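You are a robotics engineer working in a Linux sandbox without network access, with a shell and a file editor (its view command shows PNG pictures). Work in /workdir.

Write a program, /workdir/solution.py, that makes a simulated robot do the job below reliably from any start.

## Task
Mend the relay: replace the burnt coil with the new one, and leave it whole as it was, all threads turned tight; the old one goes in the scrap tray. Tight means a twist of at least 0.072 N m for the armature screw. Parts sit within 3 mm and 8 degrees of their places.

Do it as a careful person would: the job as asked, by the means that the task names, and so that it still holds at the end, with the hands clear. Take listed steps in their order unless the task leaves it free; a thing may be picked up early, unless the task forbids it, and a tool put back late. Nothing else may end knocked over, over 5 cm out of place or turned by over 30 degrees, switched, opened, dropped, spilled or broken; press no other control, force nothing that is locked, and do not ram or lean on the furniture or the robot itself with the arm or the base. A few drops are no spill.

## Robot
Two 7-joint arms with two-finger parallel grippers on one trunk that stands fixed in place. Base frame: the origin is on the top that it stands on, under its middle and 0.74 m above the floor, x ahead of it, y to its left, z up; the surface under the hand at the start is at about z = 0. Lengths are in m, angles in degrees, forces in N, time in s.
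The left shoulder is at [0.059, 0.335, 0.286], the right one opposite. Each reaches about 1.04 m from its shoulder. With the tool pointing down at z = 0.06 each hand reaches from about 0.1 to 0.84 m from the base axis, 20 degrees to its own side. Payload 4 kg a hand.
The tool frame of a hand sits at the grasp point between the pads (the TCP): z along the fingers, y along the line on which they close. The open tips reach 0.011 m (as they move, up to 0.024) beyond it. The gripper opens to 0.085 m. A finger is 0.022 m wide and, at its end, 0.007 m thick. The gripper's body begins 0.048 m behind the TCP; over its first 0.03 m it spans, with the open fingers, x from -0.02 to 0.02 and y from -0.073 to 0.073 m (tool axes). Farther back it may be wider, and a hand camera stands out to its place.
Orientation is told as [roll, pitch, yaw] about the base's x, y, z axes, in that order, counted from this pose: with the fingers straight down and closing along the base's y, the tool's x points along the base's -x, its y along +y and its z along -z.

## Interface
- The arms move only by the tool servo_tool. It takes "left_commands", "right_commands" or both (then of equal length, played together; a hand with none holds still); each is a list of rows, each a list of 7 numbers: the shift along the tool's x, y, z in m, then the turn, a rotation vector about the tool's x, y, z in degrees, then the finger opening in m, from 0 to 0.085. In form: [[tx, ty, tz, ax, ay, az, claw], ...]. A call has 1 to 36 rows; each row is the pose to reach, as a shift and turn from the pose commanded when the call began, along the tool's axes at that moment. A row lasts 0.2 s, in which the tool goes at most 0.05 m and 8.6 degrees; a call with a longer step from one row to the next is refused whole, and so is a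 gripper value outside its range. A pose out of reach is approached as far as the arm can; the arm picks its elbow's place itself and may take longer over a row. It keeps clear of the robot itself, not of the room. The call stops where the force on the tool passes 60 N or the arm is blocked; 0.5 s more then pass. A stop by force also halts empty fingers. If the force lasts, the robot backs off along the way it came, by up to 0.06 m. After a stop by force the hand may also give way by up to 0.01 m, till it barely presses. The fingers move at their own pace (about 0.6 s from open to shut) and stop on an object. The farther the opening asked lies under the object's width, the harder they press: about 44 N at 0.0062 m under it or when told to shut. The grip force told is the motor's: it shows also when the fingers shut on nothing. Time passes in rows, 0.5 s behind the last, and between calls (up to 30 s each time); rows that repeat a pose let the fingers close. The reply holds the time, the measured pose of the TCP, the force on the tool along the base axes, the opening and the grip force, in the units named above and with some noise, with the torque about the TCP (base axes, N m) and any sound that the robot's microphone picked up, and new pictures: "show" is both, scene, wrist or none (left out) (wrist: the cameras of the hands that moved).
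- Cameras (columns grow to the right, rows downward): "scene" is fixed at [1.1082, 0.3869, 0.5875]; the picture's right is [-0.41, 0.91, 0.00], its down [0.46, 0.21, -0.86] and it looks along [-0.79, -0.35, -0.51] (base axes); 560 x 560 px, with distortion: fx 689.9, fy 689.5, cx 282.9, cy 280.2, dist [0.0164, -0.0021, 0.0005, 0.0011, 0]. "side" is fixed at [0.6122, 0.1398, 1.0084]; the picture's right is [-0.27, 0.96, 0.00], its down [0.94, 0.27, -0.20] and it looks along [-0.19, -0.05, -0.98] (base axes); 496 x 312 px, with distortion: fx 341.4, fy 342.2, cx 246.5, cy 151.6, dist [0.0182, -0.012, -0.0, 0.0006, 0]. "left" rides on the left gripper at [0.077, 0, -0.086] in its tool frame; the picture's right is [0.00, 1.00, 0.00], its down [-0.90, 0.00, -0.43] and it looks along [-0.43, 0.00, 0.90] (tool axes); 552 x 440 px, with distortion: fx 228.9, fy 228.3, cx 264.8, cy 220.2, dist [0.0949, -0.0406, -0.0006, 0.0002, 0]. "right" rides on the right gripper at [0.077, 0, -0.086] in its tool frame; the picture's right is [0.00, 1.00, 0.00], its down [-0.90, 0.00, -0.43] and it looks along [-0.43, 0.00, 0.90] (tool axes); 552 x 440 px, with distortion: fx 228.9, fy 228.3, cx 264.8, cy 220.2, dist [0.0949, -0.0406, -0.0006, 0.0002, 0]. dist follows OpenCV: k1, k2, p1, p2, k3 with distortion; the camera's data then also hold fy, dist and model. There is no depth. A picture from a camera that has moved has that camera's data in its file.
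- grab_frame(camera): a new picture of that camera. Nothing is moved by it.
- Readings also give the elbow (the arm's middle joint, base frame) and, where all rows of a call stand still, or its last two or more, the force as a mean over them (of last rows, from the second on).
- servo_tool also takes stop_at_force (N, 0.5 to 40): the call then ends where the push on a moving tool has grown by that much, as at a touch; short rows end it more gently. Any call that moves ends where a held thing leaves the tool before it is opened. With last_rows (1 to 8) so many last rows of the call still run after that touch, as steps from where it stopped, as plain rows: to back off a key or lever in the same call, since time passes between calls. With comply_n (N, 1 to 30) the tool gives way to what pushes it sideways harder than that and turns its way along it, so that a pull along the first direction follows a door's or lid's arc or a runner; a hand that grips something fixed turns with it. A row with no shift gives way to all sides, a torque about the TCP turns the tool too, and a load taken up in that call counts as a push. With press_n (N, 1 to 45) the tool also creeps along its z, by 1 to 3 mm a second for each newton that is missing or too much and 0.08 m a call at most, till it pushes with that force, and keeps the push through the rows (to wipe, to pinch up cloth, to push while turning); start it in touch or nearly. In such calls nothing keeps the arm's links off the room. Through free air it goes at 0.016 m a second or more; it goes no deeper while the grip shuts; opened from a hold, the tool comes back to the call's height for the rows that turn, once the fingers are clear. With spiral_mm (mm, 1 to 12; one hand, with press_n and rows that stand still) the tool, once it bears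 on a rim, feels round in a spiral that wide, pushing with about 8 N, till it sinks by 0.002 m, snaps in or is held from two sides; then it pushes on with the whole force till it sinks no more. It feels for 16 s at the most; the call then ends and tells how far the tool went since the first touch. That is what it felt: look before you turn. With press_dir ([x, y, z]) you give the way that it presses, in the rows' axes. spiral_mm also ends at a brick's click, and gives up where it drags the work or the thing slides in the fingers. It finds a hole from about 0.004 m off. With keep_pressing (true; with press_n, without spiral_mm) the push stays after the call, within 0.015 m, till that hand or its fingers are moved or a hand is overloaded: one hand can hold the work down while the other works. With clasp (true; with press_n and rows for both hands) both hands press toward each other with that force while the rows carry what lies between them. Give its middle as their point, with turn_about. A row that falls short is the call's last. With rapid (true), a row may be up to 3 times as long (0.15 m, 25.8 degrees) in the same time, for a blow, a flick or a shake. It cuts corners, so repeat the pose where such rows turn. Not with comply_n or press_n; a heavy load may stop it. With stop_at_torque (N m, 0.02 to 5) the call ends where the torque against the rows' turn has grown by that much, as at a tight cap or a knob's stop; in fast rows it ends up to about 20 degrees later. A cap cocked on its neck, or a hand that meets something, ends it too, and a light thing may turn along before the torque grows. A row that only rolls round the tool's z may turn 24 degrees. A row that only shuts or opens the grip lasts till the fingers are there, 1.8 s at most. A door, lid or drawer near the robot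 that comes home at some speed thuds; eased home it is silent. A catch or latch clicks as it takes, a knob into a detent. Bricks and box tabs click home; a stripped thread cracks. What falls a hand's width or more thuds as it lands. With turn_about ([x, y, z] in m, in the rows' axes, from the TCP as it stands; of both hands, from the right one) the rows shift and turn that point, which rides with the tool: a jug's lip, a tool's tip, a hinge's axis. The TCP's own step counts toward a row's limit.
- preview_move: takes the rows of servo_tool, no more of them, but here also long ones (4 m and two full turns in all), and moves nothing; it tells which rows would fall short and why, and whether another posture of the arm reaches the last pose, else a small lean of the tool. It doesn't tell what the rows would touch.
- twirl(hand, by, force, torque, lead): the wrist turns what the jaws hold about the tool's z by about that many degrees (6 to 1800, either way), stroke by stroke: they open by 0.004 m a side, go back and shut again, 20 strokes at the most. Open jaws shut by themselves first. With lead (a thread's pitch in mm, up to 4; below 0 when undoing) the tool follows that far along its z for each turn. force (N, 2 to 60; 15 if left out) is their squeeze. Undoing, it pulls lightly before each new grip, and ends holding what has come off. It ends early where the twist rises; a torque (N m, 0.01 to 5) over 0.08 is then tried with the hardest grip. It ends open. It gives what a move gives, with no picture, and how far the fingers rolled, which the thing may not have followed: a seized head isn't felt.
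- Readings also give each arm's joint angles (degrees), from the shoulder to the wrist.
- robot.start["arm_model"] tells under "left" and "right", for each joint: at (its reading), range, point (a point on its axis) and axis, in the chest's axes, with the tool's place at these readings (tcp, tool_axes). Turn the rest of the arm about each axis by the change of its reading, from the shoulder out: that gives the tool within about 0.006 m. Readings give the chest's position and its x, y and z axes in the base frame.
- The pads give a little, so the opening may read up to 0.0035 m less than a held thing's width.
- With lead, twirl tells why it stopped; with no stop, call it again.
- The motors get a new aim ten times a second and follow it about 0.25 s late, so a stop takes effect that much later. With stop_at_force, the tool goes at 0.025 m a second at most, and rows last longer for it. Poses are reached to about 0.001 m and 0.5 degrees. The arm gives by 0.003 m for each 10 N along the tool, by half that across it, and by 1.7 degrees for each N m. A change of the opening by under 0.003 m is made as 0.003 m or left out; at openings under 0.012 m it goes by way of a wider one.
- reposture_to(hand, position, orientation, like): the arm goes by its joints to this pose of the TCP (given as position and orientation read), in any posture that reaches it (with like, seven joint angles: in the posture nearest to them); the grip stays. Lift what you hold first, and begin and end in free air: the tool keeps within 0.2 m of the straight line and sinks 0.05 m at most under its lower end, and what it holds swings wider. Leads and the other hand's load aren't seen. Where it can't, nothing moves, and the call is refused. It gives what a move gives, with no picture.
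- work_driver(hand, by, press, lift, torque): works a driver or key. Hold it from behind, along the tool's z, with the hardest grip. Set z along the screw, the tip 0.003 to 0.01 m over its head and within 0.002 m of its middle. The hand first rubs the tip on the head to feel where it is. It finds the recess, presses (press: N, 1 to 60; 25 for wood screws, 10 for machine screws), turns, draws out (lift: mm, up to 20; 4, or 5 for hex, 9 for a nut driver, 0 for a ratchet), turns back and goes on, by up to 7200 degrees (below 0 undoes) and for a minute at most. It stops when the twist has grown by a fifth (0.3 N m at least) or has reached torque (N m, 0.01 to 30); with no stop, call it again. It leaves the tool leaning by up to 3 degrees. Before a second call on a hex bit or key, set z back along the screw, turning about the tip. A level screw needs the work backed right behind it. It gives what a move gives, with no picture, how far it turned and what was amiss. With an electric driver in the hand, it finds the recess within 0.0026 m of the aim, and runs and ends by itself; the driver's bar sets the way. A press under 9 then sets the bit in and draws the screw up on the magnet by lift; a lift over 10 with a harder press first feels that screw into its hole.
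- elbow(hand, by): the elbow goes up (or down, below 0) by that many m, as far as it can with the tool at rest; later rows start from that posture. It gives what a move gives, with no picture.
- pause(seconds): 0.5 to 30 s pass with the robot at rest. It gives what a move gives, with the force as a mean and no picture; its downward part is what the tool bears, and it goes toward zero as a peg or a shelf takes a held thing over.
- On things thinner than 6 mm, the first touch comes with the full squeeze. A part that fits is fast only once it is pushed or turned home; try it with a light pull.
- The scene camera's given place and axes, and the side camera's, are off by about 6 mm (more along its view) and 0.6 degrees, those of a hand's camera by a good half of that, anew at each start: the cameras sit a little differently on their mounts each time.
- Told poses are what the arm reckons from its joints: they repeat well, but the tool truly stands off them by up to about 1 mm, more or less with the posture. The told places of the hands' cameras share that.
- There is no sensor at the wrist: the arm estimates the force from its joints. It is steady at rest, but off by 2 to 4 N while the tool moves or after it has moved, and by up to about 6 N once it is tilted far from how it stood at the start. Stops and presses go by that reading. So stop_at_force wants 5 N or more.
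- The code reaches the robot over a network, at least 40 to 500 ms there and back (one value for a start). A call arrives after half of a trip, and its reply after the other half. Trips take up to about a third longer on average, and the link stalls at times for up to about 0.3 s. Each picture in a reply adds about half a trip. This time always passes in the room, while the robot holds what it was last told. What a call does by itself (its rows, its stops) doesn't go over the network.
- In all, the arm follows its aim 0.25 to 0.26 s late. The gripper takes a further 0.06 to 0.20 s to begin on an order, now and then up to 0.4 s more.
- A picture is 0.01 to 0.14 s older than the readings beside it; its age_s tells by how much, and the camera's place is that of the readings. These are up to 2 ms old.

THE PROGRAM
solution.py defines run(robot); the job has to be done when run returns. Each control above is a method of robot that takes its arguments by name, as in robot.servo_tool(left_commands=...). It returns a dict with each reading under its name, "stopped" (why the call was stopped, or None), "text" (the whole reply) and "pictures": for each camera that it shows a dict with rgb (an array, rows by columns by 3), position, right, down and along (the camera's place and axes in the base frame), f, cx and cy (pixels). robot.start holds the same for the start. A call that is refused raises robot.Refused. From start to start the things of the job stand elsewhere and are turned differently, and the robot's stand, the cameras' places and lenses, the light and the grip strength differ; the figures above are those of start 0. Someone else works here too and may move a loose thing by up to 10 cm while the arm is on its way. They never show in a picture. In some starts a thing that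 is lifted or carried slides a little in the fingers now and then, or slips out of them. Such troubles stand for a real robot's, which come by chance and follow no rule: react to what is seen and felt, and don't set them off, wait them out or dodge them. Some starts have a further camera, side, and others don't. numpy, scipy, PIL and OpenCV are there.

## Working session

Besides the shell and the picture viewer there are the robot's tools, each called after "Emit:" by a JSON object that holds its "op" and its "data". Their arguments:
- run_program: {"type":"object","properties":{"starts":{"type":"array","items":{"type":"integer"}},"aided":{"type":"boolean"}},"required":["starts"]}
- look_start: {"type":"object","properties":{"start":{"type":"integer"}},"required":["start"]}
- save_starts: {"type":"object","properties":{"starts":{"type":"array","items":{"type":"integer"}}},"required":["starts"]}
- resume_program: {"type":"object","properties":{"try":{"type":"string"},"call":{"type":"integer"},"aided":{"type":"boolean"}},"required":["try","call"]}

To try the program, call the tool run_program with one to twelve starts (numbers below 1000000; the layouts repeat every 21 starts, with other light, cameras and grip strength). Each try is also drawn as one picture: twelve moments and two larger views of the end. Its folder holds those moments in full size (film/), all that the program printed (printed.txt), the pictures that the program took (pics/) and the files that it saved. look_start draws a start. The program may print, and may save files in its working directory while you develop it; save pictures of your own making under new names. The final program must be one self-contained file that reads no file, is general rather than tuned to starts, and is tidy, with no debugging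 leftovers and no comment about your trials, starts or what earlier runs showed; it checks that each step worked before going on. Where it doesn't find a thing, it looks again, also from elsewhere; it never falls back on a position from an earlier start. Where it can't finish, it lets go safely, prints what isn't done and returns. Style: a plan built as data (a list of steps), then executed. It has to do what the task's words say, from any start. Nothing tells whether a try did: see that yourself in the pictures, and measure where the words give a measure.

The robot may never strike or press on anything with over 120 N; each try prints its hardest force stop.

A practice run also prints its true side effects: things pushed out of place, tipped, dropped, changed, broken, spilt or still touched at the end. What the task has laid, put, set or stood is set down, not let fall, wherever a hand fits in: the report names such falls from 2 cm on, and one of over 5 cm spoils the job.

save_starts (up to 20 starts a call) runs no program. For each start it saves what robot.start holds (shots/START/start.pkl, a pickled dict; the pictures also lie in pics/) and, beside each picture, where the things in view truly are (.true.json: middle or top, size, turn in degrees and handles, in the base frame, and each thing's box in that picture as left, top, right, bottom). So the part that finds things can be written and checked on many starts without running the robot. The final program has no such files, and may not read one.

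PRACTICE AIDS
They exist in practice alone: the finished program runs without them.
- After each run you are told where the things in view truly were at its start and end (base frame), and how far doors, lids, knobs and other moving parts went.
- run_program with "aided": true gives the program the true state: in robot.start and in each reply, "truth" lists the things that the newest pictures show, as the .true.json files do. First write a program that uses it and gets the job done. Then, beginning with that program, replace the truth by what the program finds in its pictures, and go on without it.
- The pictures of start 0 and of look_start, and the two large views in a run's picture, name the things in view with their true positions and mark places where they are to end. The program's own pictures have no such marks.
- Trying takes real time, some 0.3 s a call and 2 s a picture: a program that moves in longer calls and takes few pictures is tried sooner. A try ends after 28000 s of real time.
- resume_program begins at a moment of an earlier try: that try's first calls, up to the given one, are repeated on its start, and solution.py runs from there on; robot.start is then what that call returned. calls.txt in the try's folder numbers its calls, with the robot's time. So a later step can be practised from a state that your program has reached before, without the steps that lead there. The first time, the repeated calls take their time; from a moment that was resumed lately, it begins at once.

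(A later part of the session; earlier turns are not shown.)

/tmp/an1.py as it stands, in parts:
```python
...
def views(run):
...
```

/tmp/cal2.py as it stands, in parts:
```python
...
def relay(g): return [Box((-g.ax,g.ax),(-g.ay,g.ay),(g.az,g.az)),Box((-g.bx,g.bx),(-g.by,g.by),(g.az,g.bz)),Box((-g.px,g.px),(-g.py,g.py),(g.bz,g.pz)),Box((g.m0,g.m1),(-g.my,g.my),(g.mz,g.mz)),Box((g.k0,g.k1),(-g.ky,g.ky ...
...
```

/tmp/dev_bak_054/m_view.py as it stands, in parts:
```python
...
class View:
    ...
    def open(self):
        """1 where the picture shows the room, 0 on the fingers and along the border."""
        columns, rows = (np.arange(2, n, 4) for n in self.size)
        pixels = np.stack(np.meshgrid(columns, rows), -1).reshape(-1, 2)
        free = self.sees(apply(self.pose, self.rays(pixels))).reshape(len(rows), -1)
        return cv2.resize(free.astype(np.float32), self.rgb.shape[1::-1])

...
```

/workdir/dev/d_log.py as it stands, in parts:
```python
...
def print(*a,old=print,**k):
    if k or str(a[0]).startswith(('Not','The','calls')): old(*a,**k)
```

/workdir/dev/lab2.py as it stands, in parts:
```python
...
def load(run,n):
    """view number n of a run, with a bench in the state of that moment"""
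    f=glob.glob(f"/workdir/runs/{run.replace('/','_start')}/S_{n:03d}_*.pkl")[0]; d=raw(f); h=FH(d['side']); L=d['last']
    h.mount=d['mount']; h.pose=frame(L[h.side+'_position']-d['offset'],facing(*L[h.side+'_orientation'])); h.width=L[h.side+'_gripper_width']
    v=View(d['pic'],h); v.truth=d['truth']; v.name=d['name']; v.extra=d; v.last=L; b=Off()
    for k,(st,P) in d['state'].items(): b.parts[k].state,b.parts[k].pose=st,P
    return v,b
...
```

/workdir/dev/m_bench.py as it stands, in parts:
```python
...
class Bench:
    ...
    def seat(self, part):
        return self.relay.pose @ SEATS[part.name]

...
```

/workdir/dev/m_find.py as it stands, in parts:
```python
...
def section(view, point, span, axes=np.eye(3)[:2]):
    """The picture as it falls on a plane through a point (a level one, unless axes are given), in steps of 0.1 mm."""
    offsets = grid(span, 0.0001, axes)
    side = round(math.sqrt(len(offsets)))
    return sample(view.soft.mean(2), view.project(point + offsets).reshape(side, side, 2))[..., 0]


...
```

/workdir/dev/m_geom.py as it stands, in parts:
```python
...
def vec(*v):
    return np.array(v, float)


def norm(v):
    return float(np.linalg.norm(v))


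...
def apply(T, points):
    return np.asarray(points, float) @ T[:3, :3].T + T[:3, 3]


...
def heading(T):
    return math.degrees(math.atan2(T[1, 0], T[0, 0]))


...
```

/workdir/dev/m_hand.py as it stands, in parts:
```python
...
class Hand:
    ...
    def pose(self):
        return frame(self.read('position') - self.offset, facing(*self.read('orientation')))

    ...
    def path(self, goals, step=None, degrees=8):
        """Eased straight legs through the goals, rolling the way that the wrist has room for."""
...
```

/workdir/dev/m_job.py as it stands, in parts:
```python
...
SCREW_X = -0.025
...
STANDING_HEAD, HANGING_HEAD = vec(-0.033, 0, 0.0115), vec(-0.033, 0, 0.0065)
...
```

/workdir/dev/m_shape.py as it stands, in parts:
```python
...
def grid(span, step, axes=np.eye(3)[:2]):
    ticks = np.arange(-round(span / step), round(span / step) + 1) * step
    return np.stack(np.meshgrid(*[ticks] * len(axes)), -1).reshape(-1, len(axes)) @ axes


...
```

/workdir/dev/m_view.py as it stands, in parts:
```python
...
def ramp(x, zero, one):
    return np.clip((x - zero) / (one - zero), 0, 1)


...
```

View /workdir/m.png

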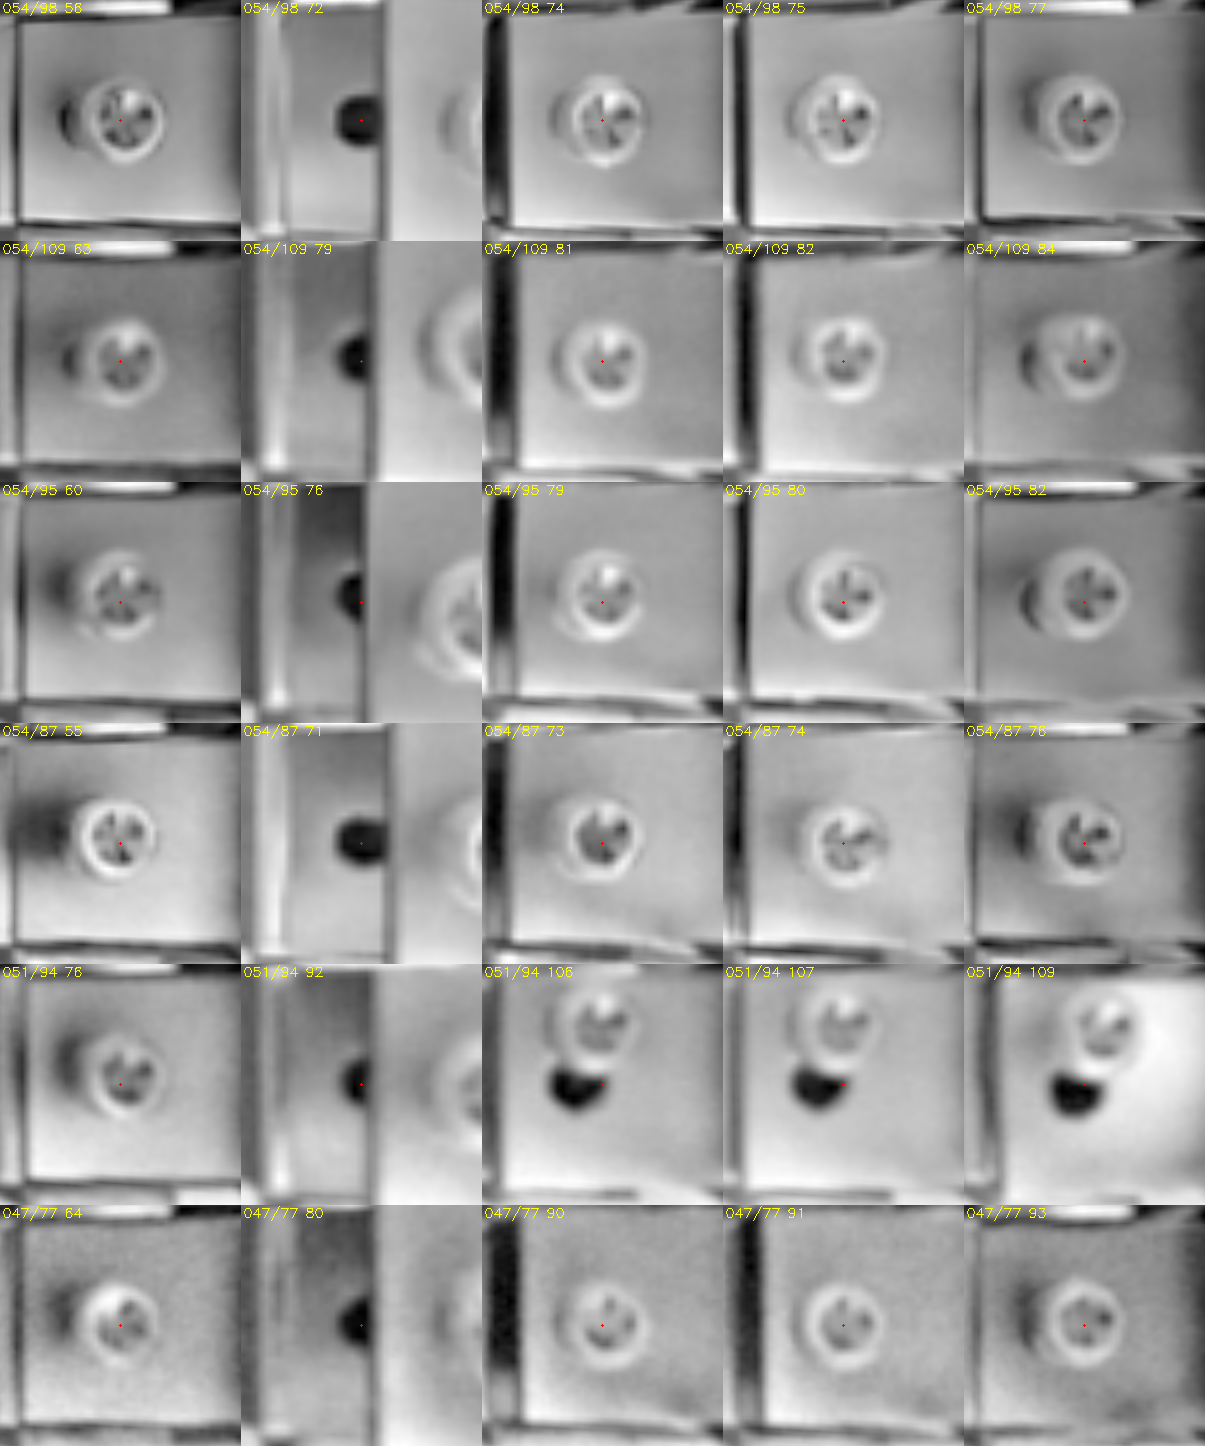

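```bash
cd /workdir; ls runs | tail -8; for r in 056 057 058; do echo == $r; grep -h -A8 "TRY\|JAM" runs/${r}_*/log.txt | grep "TRY\|JAM\|  |" | cut -c1-130 | head -70; done
```

```text
055_start115
055_start116
055_start117
055_start122
055_start20
056_start110
057_start98
058_start98
== 056
== 057
[5 t812] TRY 0 0.0005 005 z9.3 to[ 0.2 -0.1] in[0.  0.2] f80 t1 y-110 s0.77 | 006 z6.0 to[-5.  -1.2] in[-4.9 -0.8] f77 t1 y-95 s0.
[6 t813] JAM [-4.74  0.12]
== 058
[19 t824] TRY 0 0.0005 005 z9.1 to[0.  0.1] in[-0.1  0.2] f80 t1 y-110 s0.74 
      | 006 z7.8 to[-0.1  0.1] in[-0.1  0.2] f79 t1 y-110 s0.74 jump 0.0 
      | 007 z7.8 to[0.  0.1] in[0.  0.2] f78 t1 y-110 s0.74 jump 0.1 
      | 008 z7.8 to[-0.1  0.1] in[-0.1  0.2] f78 t1 y-110 s0.73 jump 0.0 
      | 009 z6.7 to[-0.5 -0.1] in[-0.4  0.1] f77 t1 y-108 s0.79 jump 0.3 
      | 010 z6.7 to[-0.5 -0.1] in[-0.4  0.1] f77 t1 y-108 s0.79 jump 0.3 
      | 011 z5.4 to[-0.4 -0.1] in[-0.5  0.1] f76 t0 y-108 s0.81 jump 0.4 
      | 012 z5.4 to[-0.4 -0.1] in[-0.5  0.1] f76 t0 y-108 s0.79 jump 0.4 
      | 013 z5.4 to[-0.4 -0.1] in[-0.5  0.1] f76 t0 y-108 s0.80 jump 0.4
[38 t844] TRY 1 0.0005 014 z8.3 to[-0.4 -0.1] in[-0.5  0. ] f79 t1 y-108 s0.83 
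      | 015 z8.2 to[-0.6 -0.1] in[-0.5  0. ] f79 t1 y-108 s0.84 jump 0.0 
      | 016 z8.2 to[-0.6 -0.1] in[-0.5  0. ] f79 t1 y-108 s0.83 jump 0.0 
      | 017 z7.2 to[-0.5 -0.1] in[-0.5  0. ] f77 t1 y-108 s0.83 jump 0.0 
      | 018 z7.2 to[-0.5 -0.1] in[-0.5  0. ] f77 t1 y-108 s0.83 jump 0.0 
      | 019 z5.6 to[-0.5 -0.1] in[-0.5  0.1] f76 t0 y-108 s0.82 jump 0.1 
      | 020 z5.7 to[-0.5 -0.2] in[-0.5  0. ] f76 t0 y-108 s0.81 jump 0.0 
      | 021 z5.7 to[-0.6 -0.1] in[-0.6  0.1] f76 t0 y-108 s0.81 jump 0.1 
      | 022 z5.4 to[-0.6  0. ] in[-0.5  0.1] f76 t0 y-108 s0.80 jump 0.1
[57 t864] TRY 2 0.0005 023 z9.1 to[0.7 0.3] in[-0.5 -0.1] f79 t1 y-108 s0.83 
      | 024 z7.7 to[1.1 0.6] in[0.  0.3] f78 t1 y-108 s0.84 jump 0.6 
      | 025 z7.6 to[1.1 0.6] in[0.  0.3] f78 t1 y-108 s0.84 jump 0.6 
      | 026 z7.6 to[1.  0.6] in[0.  0.3] f78 t1 y-108 s0.84 jump 0.6 
      | 027 z6.6 to[4.5 2.3] in[3.4 1.7] f77 t3 y-108 s0.84 jump 4.3 
      | 028 z6.6 to[4.6 2.3] in[3.4 1.7] f77 t3 y-108 s0.85 jump 4.3 
      | 029 z6.6 to[4.5 2.2] in[3.4 1.6] f77 t4 y-108 s0.84 jump 4.3 
      | 030 z6.5 to[4.6 2.3] in[3.4 1.7] f77 t4 y-108 s0.84 jump 4.3 
      | 031 z6.3 to[5.  1.9] in[3.4 1.7] f77 t4 y-108 s0.83 jump 4.3
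[76 t884] TRY 3 0.0005 032 z8.2 to[ 0.  -0.2] in[3.4 1.6] f78 t4 y-108 s0.84 
      | 033 z8.1 to[ 0.  -0.2] in[3.4 1.6] f78 t4 y-108 s0.84 jump 0.0 
      | 034 z8.1 to[ 0.  -0.2] in[3.4 1.6] f78 t4 y-108 s0.84 jump 0.0 
      | 035 z7.0 to[-0.5 -0.2] in[3.2 1.7] f77 t4 y-109 s0.87 jump 0.2 
      | 036 z6.9 to[-0.5 -0.2] in[3.2 1.7] f77 t4 y-109 s0.86 jump 0.2 
      | 037 z6.9 to[-0.5 -0.2] in[3.2 1.7] f77 t4 y-109 s0.86 jump 0.2 
      | 038 z5.8 to[-0.3 -0.1] in[3.2 1.6] f76 t1 y-109 s0.88 jump 0.2 
      | 039 z5.8 to[-0.4 -0.2] in[3.1 1.5] f76 t1 y-109 s0.88 jump 0.3 
      | 040 z5.5 to[-0.3 -0.2] in[3.1 1.5] f76 t1 y-109 s0.89 jump 0.3
[95 t906] TRY 4 0.0005 041 z9.0 to[0.7 0.3] in[3.2 1.5] f79 t1 y-108 s0.89 
      | 042 z7.7 to[-0.9  0.1] in[4.9 1.6] f76 t1 y-108 s0.77 jump 1.7 
      | 043 z7.7 to[-0.9  0.1] in[4.9 1.6] f76 t1 y-108 s0.77 jump 1.7 
      | 044 z7.7 to[-0.9  0.1] in[4.9 1.6] f76 t1 y-108 s0.76 jump 1.7 
      | 045 z7.6 to[-0.8  0.1] in[4.9 1.6] f76 t1 y-108 s0.76 jump 1.7 
      | 046 z7.2 to[-0.8  0.1] in[4.9 1.7] f76 t1 y-108 s0.78 jump 1.7 
      | 047 z7.0 to[-0.8  0.1] in[5.  1.7] f76 t1 y-108 s0.78 jump 1.8 
      | 048 z6.6 to[-0.6 -0.1] in[5.  1.7] f76 t2 y-108 s0.73 jump 1.8 
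      | 049 z6.2 to[-0.8 -0.1] in[5.1 1.8] f76 t3 y-108 s0.76 jump 1.9
[96 t907] JAM [5.02 2.6 ]grep: runs/056_*/log.txt: No such file or directory
```

```bash
cd /workdir; cat dev/m_hand.py | sed -n 1,238p
```

```text
# ---------------------------------------------------------------- motion

WIDE = 0.085
SHUT_TIPS = 0.024
SAFE_HEIGHT = 0.18


def above_all(pose):
    return at_height(pose, max(pose[2, 3], SAFE_HEIGHT))


class Link:
    """The robot's controls and its newest readings."""

    def __init__(self, robot):
        self.robot, self.readings = robot, robot.start

    def call(self, control, **arguments):
        reply = getattr(self.robot, control)(**arguments)
        self.readings = reply
        return reply


class Hand:
    """One arm with its gripper and camera. Poses are given as the left arm reckons them."""

    def __init__(self, link, side):
        self.link, self.side = link, side
        self.arm = Arm(link.robot.start, side)
        self.offset = np.zeros(3)
        picture = link.robot.start['pictures'][side]
        axes = Rotation.from_matrix(np.array([picture[k] for k in ('right', 'down', 'along')]).T).as_matrix()
        self.mount = inv(self.pose) @ frame(picture['position'], axes)
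        self.opening = self.room = WIDE
        self.part = self.held = self.held_width = self.view = None

    def read(self, name):
        return self.link.readings[f'{self.side}_{name}']

    @property
    def pose(self):
        return frame(self.read('position') - self.offset, facing(*self.read('orientation')))

    @property
    def width(self):
        return self.read('gripper_width')

    def reaches(self, goal):
        """Whether the arm can take this pose, with its wrist clear of the other arm's foot."""
        wrist = apply(goal, np.outer((0.1, 0.2, 0.31), (0, 0, -1)))
        gaps = np.linalg.norm(wrist[:, :2] - self.arm.shoulder[:2] * (1, -1), axis=1)
        return gaps.min() > 0.16 and self.arm.posture(goal) is not None

    def cramped(self, goal):
        """Whether the wrist is close to the shoulder at this pose, or the tool points back at it."""
        away = apply(goal, (0, 0, -0.31)) - self.arm.shoulder
        return norm(away) < 0.31 or goal[:2, 2] @ away[:2] < -0.45 * norm(away[:2])

    def check_hold(self):
        if self.part:
            self.part.pose = self.pose @ self.held
            narrower = self.width < max(self.held_width - 0.006, self.held_width / 2)
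            if narrower or 'left the tool' in (self.link.readings['stopped'] or ''):
                part, self.part = self.part, None
                part.lose()
                raise Slipped(f'the {part.name} slipped from the {self.side} hand')

    def send(self, steps, **options):
        rows = [[float(v) for v in (*D[:3, 3], *rotvec(D), self.opening)] for D in steps]
        reply = self.link.call('servo_tool', **{f'{self.side}_commands': rows}, **options)
        self.check_hold()
        return reply

    def path(self, goals, step=None, degrees=8):
        """Eased straight legs through the goals, rolling the way that the wrist has room for."""
        step = step or (0.025 if self.part else 0.045)
        at, wrist, poses = self.pose, self.read('joint angles')[6], []
        for goal in goals:
            R = at[:3, :3].T @ goal[:3, :3]
            roll = twist_about_z(R)
            swing = rotvec(R @ rot(0, 0, -roll))
            if abs(wrist + self.arm.sense * roll) > 200:
                roll -= math.copysign(360, roll)
            wrist += self.arm.sense * roll
            way = goal[:3, 3] - at[:3, 3]
            count = math.ceil(1.3 * max(norm(way) / step, math.hypot(norm(swing), roll) / degrees, 0.5))
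            for u in np.linspace(0, 1, count + 1)[1:]:
                u -= 0.3 * math.sin(2 * math.pi * u) / (2 * math.pi)
                poses.append(frame(at[:3, 3] + u * way, at[:3, :3] @ rot(*(u * swing)) @ rot(0, 0, u * roll)))
            at = goal
        return poses

    def play(self, poses, show=None, **options):
        base = self.pose
        while poses:
            n = 1
            while n < min(36, len(poses)) and norm(rotvec(inv(base) @ poses[n])) < 170:
                n += 1
            rows, poses = poses[:n], poses[n:]
            if show and not poses:
                options['show'] = show
            reply = self.send([inv(base) @ T for T in rows], **options)
            base = rows[-1]
            if reply['stopped']:
                raise Retry(f'the {self.side} hand was stopped: {reply["stopped"]}')

    def move(self, *goals, step=None, rest=0, **options):
        """Through the goals, and once more to the last one if the hand ends off it."""
        for way in (goals, goals[-1:]):
            self.play(self.path(way, step) + [goals[-1]] * rest, **options)
            miss = inv(goals[-1]) @ self.pose
            if norm(miss[:3, 3]) < 0.006 and norm(rotvec(miss)) < 3:
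                return
        raise Retry(f'the {self.side} hand fell short of its goal')

    def travel(self, goal):
        """Through free air to a pose, ending with the elbow up."""
        joints = self.arm.posture(goal)
        if joints is None:
            raise Retry(f'a pose is out of the {self.side} hand\'s reach')
        twin = wrap(joints * (1, 1, 1, 1, 1, -1, 1) + (0, 0, 0, 0, 180, 0, 180))
        if abs(joints[5]) < 40 and abs(twin[4::2]).max() < 165:
            joints = min(joints, twin, key=lambda q: norm(q - self.read('joint angles')))
        angles = Rotation.from_matrix(goal[:3, :3] @ DOWN).as_euler('xyz', degrees=True)
        try:
            reply = self.link.call('reposture_to', hand=self.side, position=(goal[:3, 3] + self.offset).tolist(),
                                   orientation=angles.tolist(), like=joints.tolist())
        except self.link.robot.Refused:
            self.move(goal)
            return
        self.check_hold()
        if reply['stopped']:
            raise Retry(f'the {self.side} arm was stopped: {reply["stopped"]}')

    def rise(self, height):
        if self.pose[2, 3] < height - 0.002:
            self.play(self.path([at_height(self.pose, height)]))

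    def back_off(self, distance):
        self.play(self.path([self.pose @ shift(z=-distance)], 0.02))

    def go(self, goal):
        """Up, across above everything, and down to a pose."""
        self.rise(SAFE_HEIGHT)
        self.travel(above_all(goal))
        if goal[2, 3] < SAFE_HEIGHT:
            self.move(goal)

    def settle(self, goal, point=(0, 0, 0), tolerance=0.0004):
        """Bring a point that rides with the tool to where it is at the goal."""
        for _ in range(3):
            error = apply(goal, point) - apply(self.pose, point)
            if not tolerance < norm(error) < 0.01:
                break
            self.send([frame(self.pose[:3, :3].T @ error * 0.8)] * 3)

    def hop(self, way):
        """A very small shift, made in an arc so that the joints do not stick."""
        axes = self.pose[:3, :3]
        self.send([frame(axes.T @ (way + (0, 0, up / 1000))) for up in (3, 6, 6, 5, 4, 3, 2, 1, 0)])

    def slide(self, rise, step, **options):
        """Straight up or down."""
        way = self.pose[2, :3] * rise
        count = int(np.clip(math.ceil(abs(rise) / step), 1, 36))
        return self.send([frame(way * (i + 1) / count) for i in range(count)], **options)

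    def advance(self, goal):
        """Straight to a pose that is turned as the tool is, unless something is in the way."""
        way = (inv(self.pose) @ goal)[:3, 3]
        count = int(np.clip(math.ceil(norm(way) / 0.004), 1, 36))
        return not self.send([frame(way * (i + 1) / count) for i in range(count)], stop_at_force=8)['stopped']

    def lower(self, goal):
        """Set the held part down where it should touch at the goal; gives how far above that the hand ends."""
        over = shift(z=0.013) @ goal
        if self.pose[2, 3] < goal[2, 3] + 0.02 or self.advance(over):
            self.settle(over, apply(self.held, self.part.middle))
        return self.touch_down(goal[2, 3])

    def touch_down(self, height):
        for _ in range(4):
            before = self.pose[2, 3]
            stopped = self.slide(max(height - 0.012 - before, -0.03), 0.001, stop_at_force=5)['stopped']
            if self.pose[2, 3] < height + 0.002 or stopped and self.pose[2, 3] > before - 0.001:
                break
        return self.pose[2, 3] - height

    def press(self, force, **options):
        return self.send([STILL] * 5, press_n=force, **options)

    def close(self, width):
        """Shut the fingers on something of this width, or open them again; tells whether it was there."""
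        self.room, self.opening = self.opening, 0
        self.send([STILL] * 2)
        gripped = -0.0065 < self.width - width < 0.0045
        if not gripped:
            self.let_go()
        return gripped

    def close_in(self, goal, width):
        """Centre the open fingers on something that must not be jolted, and bring them up to it in small steps."""
        for _ in range(3):
            error = (goal - self.pose)[:3, 3]
            if abs(error @ goal[:3, 1]) < 0.0003:
                break
            self.hop(0.8 * error)
        rows = [[0, 0, 0, 0, 0, 0, width + spare] for spare in (0.0085, 0.0053, 0.0021, -0.0011) for _ in range(2)]
        self.link.call('servo_tool', **{f'{self.side}_commands': rows})

    def take(self, part, held):
        self.part, self.held, self.held_width = part, held, self.width
        part.state = 'held'

    def let_go(self):
        self.opening, self.part = self.room, None
        self.send([STILL] * 2)

    def look(self, *goals, **options):
        if goals:
            self.move(*goals, rest=2, show='wrist', **options)
        else:
            self.send([STILL] * 2, show='wrist')
        self.view = View(self.link.readings['pictures'][self.side], self)
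        return self.view

    def aimed(self, target, distance, axes):
        """The tool pose with these axes whose camera has the target in the middle of its picture."""
        return frame(target - axes @ apply(self.mount, (0, 0, distance)), axes)

    def leaning(self, target, lean=None, roll=0):
        """Tool axes that point down and away from the shoulder; with no roll the camera is on the far side."""
        away = target[:2] - self.arm.shoulder[:2]
        if lean is None:
            lean = np.clip((norm(away) - 0.64) * 190, 0, 45)
        return facing(0, -lean, math.degrees(math.atan2(away[1], away[0]))) @ rot(0, 0, 180 + roll)
```

```bash
cd /workdir; cat > /tmp/an2.py <<'E'
import sys; sys.path.insert(0,'/tmp')
from an1 import *
import pickle
from multiprocessing import Pool
def one(r):
    try: vs=views(r)
    except Exception as e: return None
    if not vs: return None
    t,hv,seq=vs; out={}
    v,b=load(r,t); hole=apply(b.seat(b.armature),STANDING_HEAD)
    out['tmpl']=section(v,hole,.012)
    v,b=load(r,hv); p=apply(b.relay.pose,(SCREW_X,0,.077)); out['hover']=section(v,p,.012); out['hray']=p-v.pose[:3,3]; out['yaw']=heading(b.relay.pose)
    out['seq']=[]
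    for n in seq:
        v,b=load(r,n); hole=apply(b.seat(b.armature),STANDING_HEAD); near=apply(b.armature.pose,HANGING_HEAD); z=max(near[2],hole[2])
        p=vec(*hole[:2],z); t=v.truth.get('armature screw')
        out['seq'].append(dict(n=n,h=(b.armature.pose-b.seat(b.armature))[2,3]*1e3,pic=section(v,p,.012),ray=p-v.pose[:3,3],true=t and (vec(*t['centre'])-hole)[:2]*1e3,ft=t and t['foot_top_z'],tilt=t and t['tilt'],z=z,near=(near-hole)[:2]*1e3,top=b.top))
    return r,out
if __name__=='__main__':
    res=dict(x for x in Pool(6).map(one,runs) if x); pickle.dump(res,open('/tmp/an2.pkl','wb')); print(len(res))
E
./py /tmp/an2.py
cat > /tmp/an3.py <<'E'
from lab2 import *
import pickle
np.set_printoptions(precision=1,suppress=True,linewidth=200,sign=' ')
R=pickle.load(open('/tmp/an2.pkl','rb'))
def m(pic,model,mask,span):
    k=len(model)//2; c=120; s=int(span*10); sub=pic[c-k-s:c+k+s+1,c-k-s:c+k+s+1]
    sc=np.nan_to_num(cv2.matchTemplate(np.float32(sub),np.float32(model),cv2.TM_CCOEFF_NORMED,mask=np.float32(mask)),nan=0,posinf=0)
    return sc.max(),grid(span*.001,.0001)[sc.argmax()][:2]*1e3
rad=np.linalg.norm(grid(.0045,.0001),axis=1).reshape(91,91)*1e3
ring=ramp(rad,2.2,3.4); rmask=(rad>1.6)&(rad<3.8)
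if __name__=='__main__':
  for r,o in R.items():
    T=o['tmpl'][75:166,75:166]
    s,p=m(o['tmpl'],ring,rmask,1.5)
    print(r,f'T {s:.2f}',p,end=' | ')
    for q in o['seq'][-4:]:
        a=m(q['pic'],T,rad<4.5,6); b=m(q['pic'],ring,rmask,2)
        print(f"h{q['h']:.1f} t{a[1]} r{b[1]} {b[0]:.2f}",end=' | ')
    print()
E
./py /tmp/an3.py
```

```text
42
044/63 T 0.56 [ 0.4  0.2] | h9.1 t[-0.1 -0.1] r[ 0.2 -0.1] 0.61 | h6.0 t[-0.1  0.1] r[ 0.2  0.3] 0.48 | h4.9 t[ 0.1  0. ] r[ 0.4  0.1] 0.54 | h0.0 t[ 0.  -0.1] r[ 0.2  0. ] 0.51 | 
044/64 T 0.70 [ 0.3  0.4] | h9.6 t[-0.2  0.1] r[ 0.2  0.6] 0.73 | h5.8 t[ 0.5 -0.5] r[ 0.8 -0.1] 0.65 | h4.3 t[ 0.7 -0.4] r[ 1.   0.1] 0.64 | h0.1 t[ 0.6 -0.5] r[ 1.  -0.1] 0.68 | 
044/65 T 0.65 [ 0.3 -0.4] | h9.0 t[ 0.  0.] r[ 0.3 -0.5] 0.65 | h5.9 t[ 0.1 -0.1] r[ 0.5 -0.6] 0.65 | h4.6 t[ 0.3  0.2] r[ 0.7 -0.4] 0.61 | h0.4 t[ 0.2  0.4] r[ 0.6  0. ] 0.73 | 
044/68 T 0.62 [ 0.3  0. ] | h8.7 t[-0.1 -0.2] r[ 0.3 -0.2] 0.62 | h6.2 t[ 0.   0.2] r[ 0.3  0.1] 0.60 | h4.7 t[ 0.4 -0.1] r[ 0.8 -0.1] 0.54 | h0.3 t[ 0.4 -0.2] r[ 0.6 -0.2] 0.53 | 
044/69 T 0.49 [ 0.1  0. ] | h8.6 t[ 0.1 -0.2] r[ 0.2 -0.2] 0.42 | h6.9 t[-0.2  0.1] r[-0.2  0.1] 0.42 | h4.3 t[ 0.3  0.4] r[ 0.4  0.5] 0.50 | h0.2 t[ 0.3  0.3] r[ 0.3  0.5] 0.47 | 
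044/70 T 0.51 [-0.4  0.1] | h8.9 t[-0.1 -0.2] r[-0.6 -0.1] 0.64 | h6.4 t[ 0.2  0.7] r[-0.2  0.9] 0.57 | h4.5 t[ 0.1  0.2] r[-0.5  0.4] 0.45 | h0.4 t[ 0.1  0. ] r[-0.4  0.2] 0.51 | 
044/71 T 0.65 [ 0.8  0.4] | h9.5 t[-0.2  0. ] r[ 0.4  0.3] 0.73 | h6.1 t[ 0.2 -0.3] r[ 0.8 -0.1] 0.75 | h3.9 t[ 0.7  0.1] r[ 1.4  0.4] 0.69 | h-0.1 t[-0.3 -0.3] r[ 0.6  0.2] 0.55 | 
044/72 T 0.60 [ 1.3 -0.2] | h8.8 t[ 0.   0.1] r[ 1.1 -0.2] 0.72 | h6.5 t[-0.6  0. ] r[ 0.5  0. ] 0.69 | h4.5 t[-0.5 -0.2] r[ 0.6 -0.3] 0.58 | h0.2 t[-0.6 -0.1] r[ 0.5 -0.3] 0.69 | 
047/66 T 0.71 [ 0.4 -0.1] | h9.1 t[ 0.3  0.1] r[ 0.5  0. ] 0.50 | h5.9 t[ 0.5  0.1] r[ 0.7  0. ] 0.51 | h4.8 t[ 0.2  0.2] r[ 0.5  0.1] 0.41 | h0.6 t[ 0.   0.4] r[ 0.4  0.4] 0.46 | 
047/73 T 0.68 [ 0.8  0.3] | h9.2 t[-5.5  0.2] r[-2.   1.5] 0.46 | h6.2 t[-5.6  0.3] r[-2.   1.5] 0.46 | h4.5 t[-5.8  0.2] r[-2.   1.5] 0.31 | h0.0 t[-5.2  1. ] r[ 2.  -0.1] 0.38 | 
047/74 T 0.83 [ 0.4  0.2] | h9.3 t[ 0.   0.2] r[ 0.4  0.2] 0.74 | h6.3 t[ 0.3 -0.1] r[ 0.7 -0.1] 0.50 | h4.4 t[ 0.3 -0.1] r[ 0.6 -0.2] 0.48 | h0.1 t[ 0.1  0.1] r[ 0.5  0.2] 0.71 | 
047/75 T 0.73 [ 0.3  0.4] | h9.3 t[ 0.1 -0.2] r[ 0.5  0.3] 0.74 | h5.2 t[ 0.3 -0.2] r[ 0.7  0.3] 0.78 | h5.1 t[ 0.3 -0.2] r[ 0.7  0.2] 0.82 | h0.5 t[ 0.2 -0.1] r[ 0.5  0.3] 0.63 | 
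047/76 T 0.61 [ 0.7  0.2] | h9.2 t[ 0.   0.1] r[ 0.6  0.2] 0.62 | h6.2 t[ 0.1  0.3] r[ 0.7  0.4] 0.58 | h4.7 t[ 0.  0.] r[ 0.6 -0.1] 0.54 | h0.1 t[-0.1  0. ] r[ 0.5  0. ] 0.62 | 
047/77 T 0.67 [ 0.5  0.4] | h8.9 t[ 0.5 -0.1] r[ 0.9  0.1] 0.75 | h6.2 t[-0.1 -0.2] r[ 0.3  0.1] 0.83 | h4.6 t[-0.1 -0.7] r[ 0.3 -0.4] 0.83 | h0.1 t[ 0.  -0.6] r[ 0.3 -0.3] 0.78 | 
047/78 T 0.70 [ 0.1 -0.1] | h9.0 t[ 0.1  0.2] r[ 0.2  0.1] 0.68 | h6.4 t[ 1.   0.1] r[ 1.1  0.1] 0.59 | h3.8 t[ 0.5 -0.1] r[ 0.7  0. ] 0.64 | h0.4 t[ 0.6  0.1] r[ 0.7  0.1] 0.55 | 
047/79 T 0.68 [ 0.7  0.1] | h9.0 t[ 0.   0.2] r[ 0.7  0.4] 0.60 | h5.7 t[-0.3  0.1] r[ 0.4  0.1] 0.73 | h4.8 t[-0.2 -0.2] r[ 0.5 -0.2] 0.67 | h0.2 t[-0.4 -0.2] r[ 0.3  0. ] 0.74 | 
047/81 T 0.65 [-0.2  0.5] | h8.7 t[ 0.2  0. ] r[ 0.2  0.4] 0.59 | h6.2 t[ 0.4 -0.1] r[ 0.3  0.2] 0.59 | h4.9 t[ 0.4 -0.4] r[ 0.3  0. ] 0.58 | h0.2 t[ 0.3 -0.3] r[ 0.2  0.1] 0.55 | 
047/88 T 0.75 [ 0.5 -0.2] | h8.9 t[ 0.   0.1] r[ 0.2 -0.2] 0.70 | h6.3 t[ 0.1  0.1] r[ 0.4 -0.2] 0.68 | h4.4 t[-0.1  0.2] r[ 0.2  0. ] 0.59 | h0.1 t[-0.1  0.2] r[ 0.4  0.2] 0.68 | 
051/101 T 0.71 [ 0.2 -0.1] | h8.4 t[ 0.1  0. ] r[ 0.3 -0.1] 0.63 | h6.9 t[ 0.   0.1] r[ 0.2  0. ] 0.64 | h4.5 t[ 0.1  0.1] r[ 0.4  0.1] 0.63 | h0.4 t[ 0.1  0.1] r[ 0.2 -0.1] 0.73 | 
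051/82 T 0.78 [ 0.2 -0.1] | h8.9 t[ 0.   0.3] r[ 0.4  0.2] 0.70 | h6.2 t[-0.1  0.2] r[ 0.2  0.3] 0.63 | h4.5 t[-0.2  0.1] r[ 0.  0.] 0.61 | h0.1 t[-0.2 -0.2] r[ 0.1 -0.2] 0.65 | 
051/84 T 0.68 [-0.3 -0.1] | h9.0 t[ 0.   0.1] r[-0.3  0. ] 0.71 | h6.2 t[ 0.  0.] r[-0.3 -0.1] 0.68 | h4.3 t[ 0.  0.] r[-0.3  0. ] 0.50 | h0.1 t[ 0.  -0.2] r[-0.4 -0.2] 0.51 | 
051/85 T 0.64 [ 0.3 -0.3] | h8.7 t[ 0.1  0.1] r[ 0.2 -0.2] 0.63 | h6.4 t[ 0.3 -0.1] r[ 0.5 -0.3] 0.69 | h4.9 t[ 0.5  0. ] r[ 0.8 -0.2] 0.58 | h0.8 t[ 0.5  0.2] r[ 0.8 -0.1] 0.65 | 
051/86 T 0.58 [ 0.2 -0.4] | h8.7 t[ 0.1  0.1] r[ 0.2  0. ] 0.57 | h5.8 t[-0.1  0.3] r[ 0.   0.2] 0.57 | h4.7 t[-0.1  0.2] r[ 0.1  0. ] 0.59 | h4.7 t[-0.2  0.4] r[ 0.1  0.2] 0.59 | 
051/88 T 0.62 [ 0.3  0.2] | h9.3 t[-0.2  0. ] r[-0.1  0.2] 0.67 | h6.1 t[ 0.  -0.1] r[ 0.   0.1] 0.60 | h4.7 t[ 0.1 -0.1] r[ 0.2 -0.1] 0.77 | h0.7 t[ 0.  0.] r[ 0.4  0.1] 0.68 | 
051/89 T 0.76 [ 1.   0.2] | h9.4 t[-0.1  0. ] r[ 0.9  0.1] 0.74 | h6.0 t[-0.3  0. ] r[ 0.7  0. ] 0.70 | h4.3 t[-0.6  0.1] r[ 0.4  0.1] 0.65 | h0.4 t[-0.6  0.2] r[ 0.4  0.3] 0.68 | 
051/90 T 0.64 [ 0.3  0. ] | h8.7 t[-0.2  0. ] r[ 0.2  0.1] 0.67 | h6.0 t[ 0.4  0.4] r[ 0.6  0.4] 0.64 | h4.7 t[ 0.2  0.2] r[ 0.4  0.1] 0.63 | h0.4 t[ 0.4  0.2] r[ 0.7  0.3] 0.60 | 
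051/91 T 0.78 [ 0.5  0.2] | h9.2 t[ 0.2  0. ] r[ 0.5 -0.1] 0.72 | h6.1 t[ 0.  -0.8] r[ 0.2 -0.8] 0.74 | h4.5 t[ 0.  -0.4] r[ 0.3 -0.5] 0.60 | h0.3 t[ 0.1 -0.6] r[ 0.4 -0.6] 0.73 | 
051/92 T 0.69 [ 0.8  0.3] | h9.0 t[ 0.1  0.1] r[ 0.8  0.3] 0.67 | h6.4 t[-0.6 -0.3] r[ 0.3  0. ] 0.61 | h4.8 t[-0.5 -0.3] r[ 0.2  0. ] 0.63 | h0.5 t[-0.4 -0.3] r[ 0.4 -0.1] 0.67 | 
051/93 T 0.76 [ 0.3 -0.1] | h9.2 t[ 0.  0.] r[-0.1 -0.2] 0.64 | h6.4 t[ 0.2  0. ] r[ 0.1 -0.2] 0.63 | h3.5 t[ 0.1 -0.4] r[ 0.2 -0.7] 0.67 | h0.2 t[ 0.2 -0.1] r[ 0.2 -0.3] 0.66 | 
051/94 T 0.74 [ 0.8 -0.6] | h9.4 t[-0.9 -5.3] r[-2.   0.7] 0.53 | h6.1 t[-0.7 -5.4] r[-2.   0.5] 0.63 | h3.8 t[-0.8 -5.4] r[-2.   0.9] 0.48 | h3.2 t[ 1.3 -4.8] r[-1.1  1.1] 0.80 | 
054/100 T 0.66 [ 0.3 -0.4] | h9.0 t[ 0.2  0. ] r[ 0.5 -0.3] 0.78 | h6.2 t[ 0.  0.] r[ 0.4 -0.3] 0.78 | h4.6 t[ 0.   0.3] r[ 0.3 -0.1] 0.78 | h3.9 t[ 0.   0.5] r[ 0.4  0.2] 0.60 | 
054/102 T 0.63 [ 0.5  0.1] | h8.8 t[ 0.1  0. ] r[ 0.6  0.2] 0.55 | h6.3 t[ 0.   0.3] r[ 0.4  0.4] 0.49 | h4.6 t[-0.2 -0.3] r[ 0.2 -0.1] 0.48 | h-0.1 t[ 0.  -0.5] r[ 0.3 -0.7] 0.49 | 
054/103 T 0.52 [ 0.3 -0.1] | h9.1 t[ 0.  -0.1] r[ 0.3 -0.3] 0.73 | h6.0 t[ 0.1  0.1] r[ 0.4 -0.1] 0.77 | h4.3 t[ 0.1  0.1] r[ 0.4 -0.2] 0.70 | h0.7 t[ 0.4  0. ] r[ 0.7 -0.2] 0.63 | 
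054/105 T 0.61 [ 0.7  0. ] | h9.0 t[-0.2 -0.1] r[ 0.5  0. ] 0.70 | h6.1 t[-0.9  0.1] r[-0.3  0.1] 0.64 | h4.5 t[-0.2  0.2] r[ 0.3  0.4] 0.64 | h0.3 t[-0.4 -0.1] r[ 0.2 -0.2] 0.59 | 
054/106 T 0.69 [ 0.6 -0.1] | h9.2 t[ 0.3  0.1] r[ 0.8  0. ] 0.66 | h6.1 t[ 0.2  0. ] r[ 0.7 -0.1] 0.68 | h4.5 t[-0.1 -0.3] r[ 0.3 -0.6] 0.69 | h0.1 t[-0.4 -0.3] r[ 0.1 -0.5] 0.63 | 
054/109 T 0.65 [ 0.5  0.5] | h9.0 t[ 0.1  0. ] r[ 0.7  0.5] 0.65 | h6.2 t[-0.1 -0.6] r[ 0.3 -0.2] 0.73 | h4.8 t[ 0.  -0.6] r[ 0.3 -0.3] 0.70 | h0.4 t[-0.2 -0.7] r[ 0.4 -0.4] 0.53 | 
054/87 T 0.80 [ 0.  -0.4] | h9.2 t[ 0.  0.] r[-0.1 -0.4] 0.78 | h6.0 t[ 0.4  0.7] r[ 0.4  0.3] 0.60 | h4.6 t[ 0.3  0.4] r[ 0.3 -0.1] 0.66 | h0.2 t[ 0.   0.3] r[ 0.  -0.1] 0.74 | 
054/95 T 0.57 [ 0.4 -0.4] | h9.4 t[-0.2 -0.2] r[ 0.2 -0.6] 0.57 | h5.3 t[ 0.4 -0.4] r[ 0.6 -0.6] 0.69 | h5.1 t[ 0.5 -0.4] r[ 0.6 -0.7] 0.69 | h0.8 t[ 0.2 -0.5] r[ 0.4 -0.8] 0.84 | 
054/96 T 0.67 [ 0.4  0.1] | h8.6 t[-0.2  0.1] r[ 0.2  0.1] 0.75 | h6.8 t[ 0.5 -0.1] r[ 0.9  0. ] 0.64 | h3.9 t[ 0.5 -0.2] r[ 0.9 -0.2] 0.71 | h0.4 t[ 0.2 -0.2] r[ 0.6  0. ] 0.57 | 
054/97 T 0.67 [ 0.5 -0.3] | h8.6 t[-6.  1.] r[-2.   0.1] 0.37 | h6.2 t[-6.   1.1] r[-2.   0.2] 0.35 | h6.1 t[-6.   1.1] r[-2.   0.1] 0.36 | h6.3 t[-6.   1.1] r[ 1.1 -0.6] 0.34 | 
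054/98 T 0.58 [ 0.5  0. ] | h9.1 t[-0.1  0.1] r[ 0.5  0.5] 0.54 | h5.6 t[-0.4  0. ] r[ 0.3  0.4] 0.57 | h4.3 t[-0.5  0. ] r[ 0.   0.5] 0.56 | h1.0 t[-0.6 -0.1] r[ 0.   0.1] 0.71 | 
054/99 T 0.63 [ 0.4  0.2] | h8.8 t[ 0.   0.2] r[ 0.1  0.4] 0.57 | h6.1 t[ 0.1 -0.2] r[ 0.3 -0.1] 0.75 | h4.4 t[ 0.3 -0.4] r[ 0.4 -0.4] 0.58 | h0.4 t[ 0.4 -0.3] r[ 0.8 -0.1] 0.64 | 
```

```bash
cd /workdir; for r in 047_start73 054_start97 051_start94; do echo == $r; grep -n " head \|TROUBLE\|SCREW\|STEP\|SLIDE.*armature" runs/$r/log.txt | sed -n '/put the armature on/,$p' | cut -c1-150 | head -50; done
```

```text
== 047_start73
== 054_start97
== 051_start94
```

```bash
cd /workdir; sed -n 325,488p dev/m_bench.py
```

```text
    def off_the_floor(self, part, goals, width):
        """These grips, drawn back till the fingers clear what the part lies on."""
        floor = max(self.top, apply(part.pose, part.points)[:, 2].min()) + 0.002
        depth = max(floor - apply(goals[0], hand_points(width))[:, 2].min(), 0)
        return [goal @ shift(z=depth / goal[2, 2]) for goal in goals], min(width + 0.028, WIDE), width

    def pick(self, hand, part):
        """Close the hand on the part, following it with the camera on the way in."""
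        self.find(part)
        self.make_room(hand)
        if part.period <= 180 and part.pose[0, 0] < 0 and part.pose[2, 2] > 0.8:
            part.pose = part.pose @ turn(z=180)
        hemmed_in = (self.fallen(part)
                     and self.bother(hand, part, self.plumb_grips) < self.bother(hand, part, self.grips))
        grips = self.plumb_grips if hemmed_in else self.grips
        goals, opening, width = grips(hand, part)
        state, fixed = part.state, part.state == 'fitted' and part is not self.armature
        proper = state == 'fitted' or state == 'parked' and part is self.driver
        choice = 0 if proper else self.best(hand, goals, opening, part, APPROACH)

        def goal():
            return grips(hand, part)[0][choice]

        def look(*goals, **options):
            before = goal()
            moved = self.follow(part, hand.look(*goals, **options))
            if moved > 0.02 or part.state != state or norm(rotvec(inv(before) @ goal())) > 50:
                raise Retry(f'the {part.name} has been moved')

        hand.opening = WIDE
        self.failed_grips.append(goal())
        hand.go(goal() @ shift(z=-APPROACH))
        if not fixed:
            look()
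        if not fixed and part is self.cover and abs(part.pose[2, 2]) > 0.8:
            hollow = self.feel_cover(part.pose, 0.015) < -0.005
            look(goal() @ shift(z=-APPROACH))
            if hollow == (part.pose[2, 2] > 0):
                part.pose = about(part, part.pose, turn(x=180), part.pose[:3, :3])
                raise Retry('the cover stands the other way up')
        hand.opening, self.failed_grips[-1] = opening, goal()
        if not fixed:
            look(goal() @ shift(z=-0.05), **({} if proper else {'stop_at_force': 15}))
        hand.move(goal() @ shift(z=-0.05), rest=1)
        if not hand.advance(goal() @ shift(z=-0.001)):
            if not fixed:
                part.lose()
            raise Retry(f'the fingers met something on their way to the {part.name}')
        hand.settle(goal())
        if not (fixed or part.clear or part.tiny):
            look()
            if norm((goal() - hand.pose)[:3, 3]) > 0.006:
                raise Retry(f'the {part.name} has shifted')
        if part is self.armature:
            hand.close_in(goal(), width)
        if not hand.close(width):
            part.lose()
            raise Retry(f'the grip on the {part.name} is not right')
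        if not hemmed_in:
            self.failed_grips = []
        round_side = part is self.driver or state == 'loose' and part in (self.coil, self.burnt)
        hand.take(part, pinched(part, inv(hand.pose) @ part.pose, round_side))

    def review_hold(self, hand):
        if hand.part not in (self.cover, self.screw):
            hand.held = in_fingers(hand.part, hand.look(), hand.held)

    def carry(self, hand, *goals):
        """Take what the hand holds to above the last goal, as low as the other things allow."""
        relief = self.relief(hand.part, 0.016)
        points = np.vstack([apply(hand.held, hand.part.points), hand_points(hand.width)])
        poses = [hand.pose] + hand.path(goals, 0.02, 7)
        heights = []
        for pose in poses:
            body = apply(pose, points)
            heights.append(pose[2, 3] + max(relief.sunk(body) + 0.016, self.top + 0.026 - body[:, 2].min()))
        heights[0], heights[-1] = max(heights[0], poses[0][2, 3]), max(heights[-1], poses[-1][2, 3] + 0.02)
        hill = np.minimum(np.maximum.accumulate(heights), np.maximum.accumulate(heights[::-1])[::-1])
        hand.move(*(at_height(pose, hill[max(i - 1, 0):i + 2].max()) for i, pose in enumerate(poses)), rest=1)

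    def hover(self, hand, place):
        """Carry the held part over a place; gives the hand's pose that puts it there."""
        self.carry(hand, place @ inv(hand.held))
        held = hand.held
        self.review_hold(hand)
        if hand.held is not held:
            self.carry(hand, place @ inv(hand.held))
        return place @ inv(hand.held)

    def bring(self, hand, place):
        """Carry the held part over a place and lower it till it touches; gives how much too high it stands."""
        return hand.lower(self.hover(hand, place))

    def release(self, hand, state, pose):
        """Let go, back off and give a view of the part."""
        part = hand.part
        hand.let_go()
        part.state, part.pose = state, pose
        hand.back_off(0.05)
        hand.opening = WIDE
        return hand.look(hand.pose @ shift(z=-0.04))

    def spot(self, hand, origin, tried):
        """A pose for the held part, laid as at origin, on bare table beside the relay and away from those tried."""
        part, (x, y) = hand.part, self.relay.pose[:2, 3]
        wish = {self.coil: (0.48, y + 0.19), self.cover: (0.62, y + 0.2), self.armature: (x + 0.02, y + 0.1),
                self.driver: (0.36, y + 0.13)}.get(part, (x - 0.06, y + 0.11))
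        wish = vec(*wish, self.top)
        reliefs = [(self.relief(part, margin), weight) for margin, weight in ((0.007, 3), (0.02, 0.3), (0.035, 0.1))]
        reach = norm((part.high - part.low)[:2] if part is self.cover else part.high - part.low) / 2 + 0.005
        disc = np.array([p for p in grid(reach, 0.006) if norm(p) < reach])
        gripper = np.vstack([hand_points(min(hand.width + 0.026, WIDE)), hand_points(WIDE) - (0, 0, 0.09)])

        def cost(spot):
            points = spot + disc
            seen = [view.clutter(points) for view in self.overviews if view.sees(points).all()]
            crowded = sum(weight for relief, weight in reliefs if relief.sunk(points) > 0.003)
            return (norm(spot - wish) + 3 * min(seen, default=0.05) + crowded
                    + sum(norm(spot - apply(place, part.middle)) < 0.06 for place in tried))

        options = []
        for spot in wish + grid(0.24, 0.02):
            if 0.085 < spot[1] - y < 0.225 and 0.35 < spot[0] < 0.72:
                crowded = cost(spot)
                for yaw in (0, 90, 180, 270):
                    place = flat(*spot, yaw + 45 * (part is self.coil)) @ origin
                    goal = place @ inv(hand.held)
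                    blocked = reliefs[0][0].sunk(apply(goal, gripper)) > 0.002 or hand.cramped(goal)
                    options.append((crowded + 2 * blocked + norm(rotvec(goal @ inv(hand.pose))) / 1000, place))

        def can_be_righted(place):
            part.pose = place
            return not self.fallen(part) or not any(self.bother(hand, part, self.grips))

        for choosy in (True, False):
            for price, place in sorted(options, key=lambda option: option[0]):
                if choosy and price > 1:
                    break
                if all(hand.reaches(place @ inv(hand.held) @ shift(z=-back)) for back in (0, 0.1)):
                    if not choosy or can_be_righted(place):
                        return place
        raise Stuck(f'there is no place to put the {part.name}')

    def set_down(self, hand):
        """Put the held part on a bare spot, as nearly upright as the grip allows."""
        part, tried, high = hand.part, [], 0
        self.review_hold(hand)

        def trouble(rest):
            lean, _, plumb = (rest @ inv(hand.held))[2, :3]
            return plumb > -0.35 or lean < -0.7, rest is not part.rests[0], plumb < -0.7

        rest = min((part.rests[0], turn(y=90), turn(y=-90), turn(x=90), turn(x=-90), turn(x=180)), key=trouble)
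        tool = rest @ inv(hand.held)
        lowest = min(apply(rest, part.points)[:, 2].min(), apply(tool, hand_points(hand.width))[:, 2].min() + 0.001)
        origin = frame(-vec(*apply(rest, part.middle)[:2], lowest)) @ rest
        for _ in range(3):
            tried.append(self.spot(hand, origin, tried))
            before, high = high, self.bring(hand, tried[-1])
            if high < 0.004 or abs(high - before) < 0.002:
                break
        place = shift(z=self.top - apply(part.pose, part.points)[:, 2].min()) @ part.pose
        self.follow(part, self.release(hand, 'loose' if part is self.driver else 'parked', place))
```

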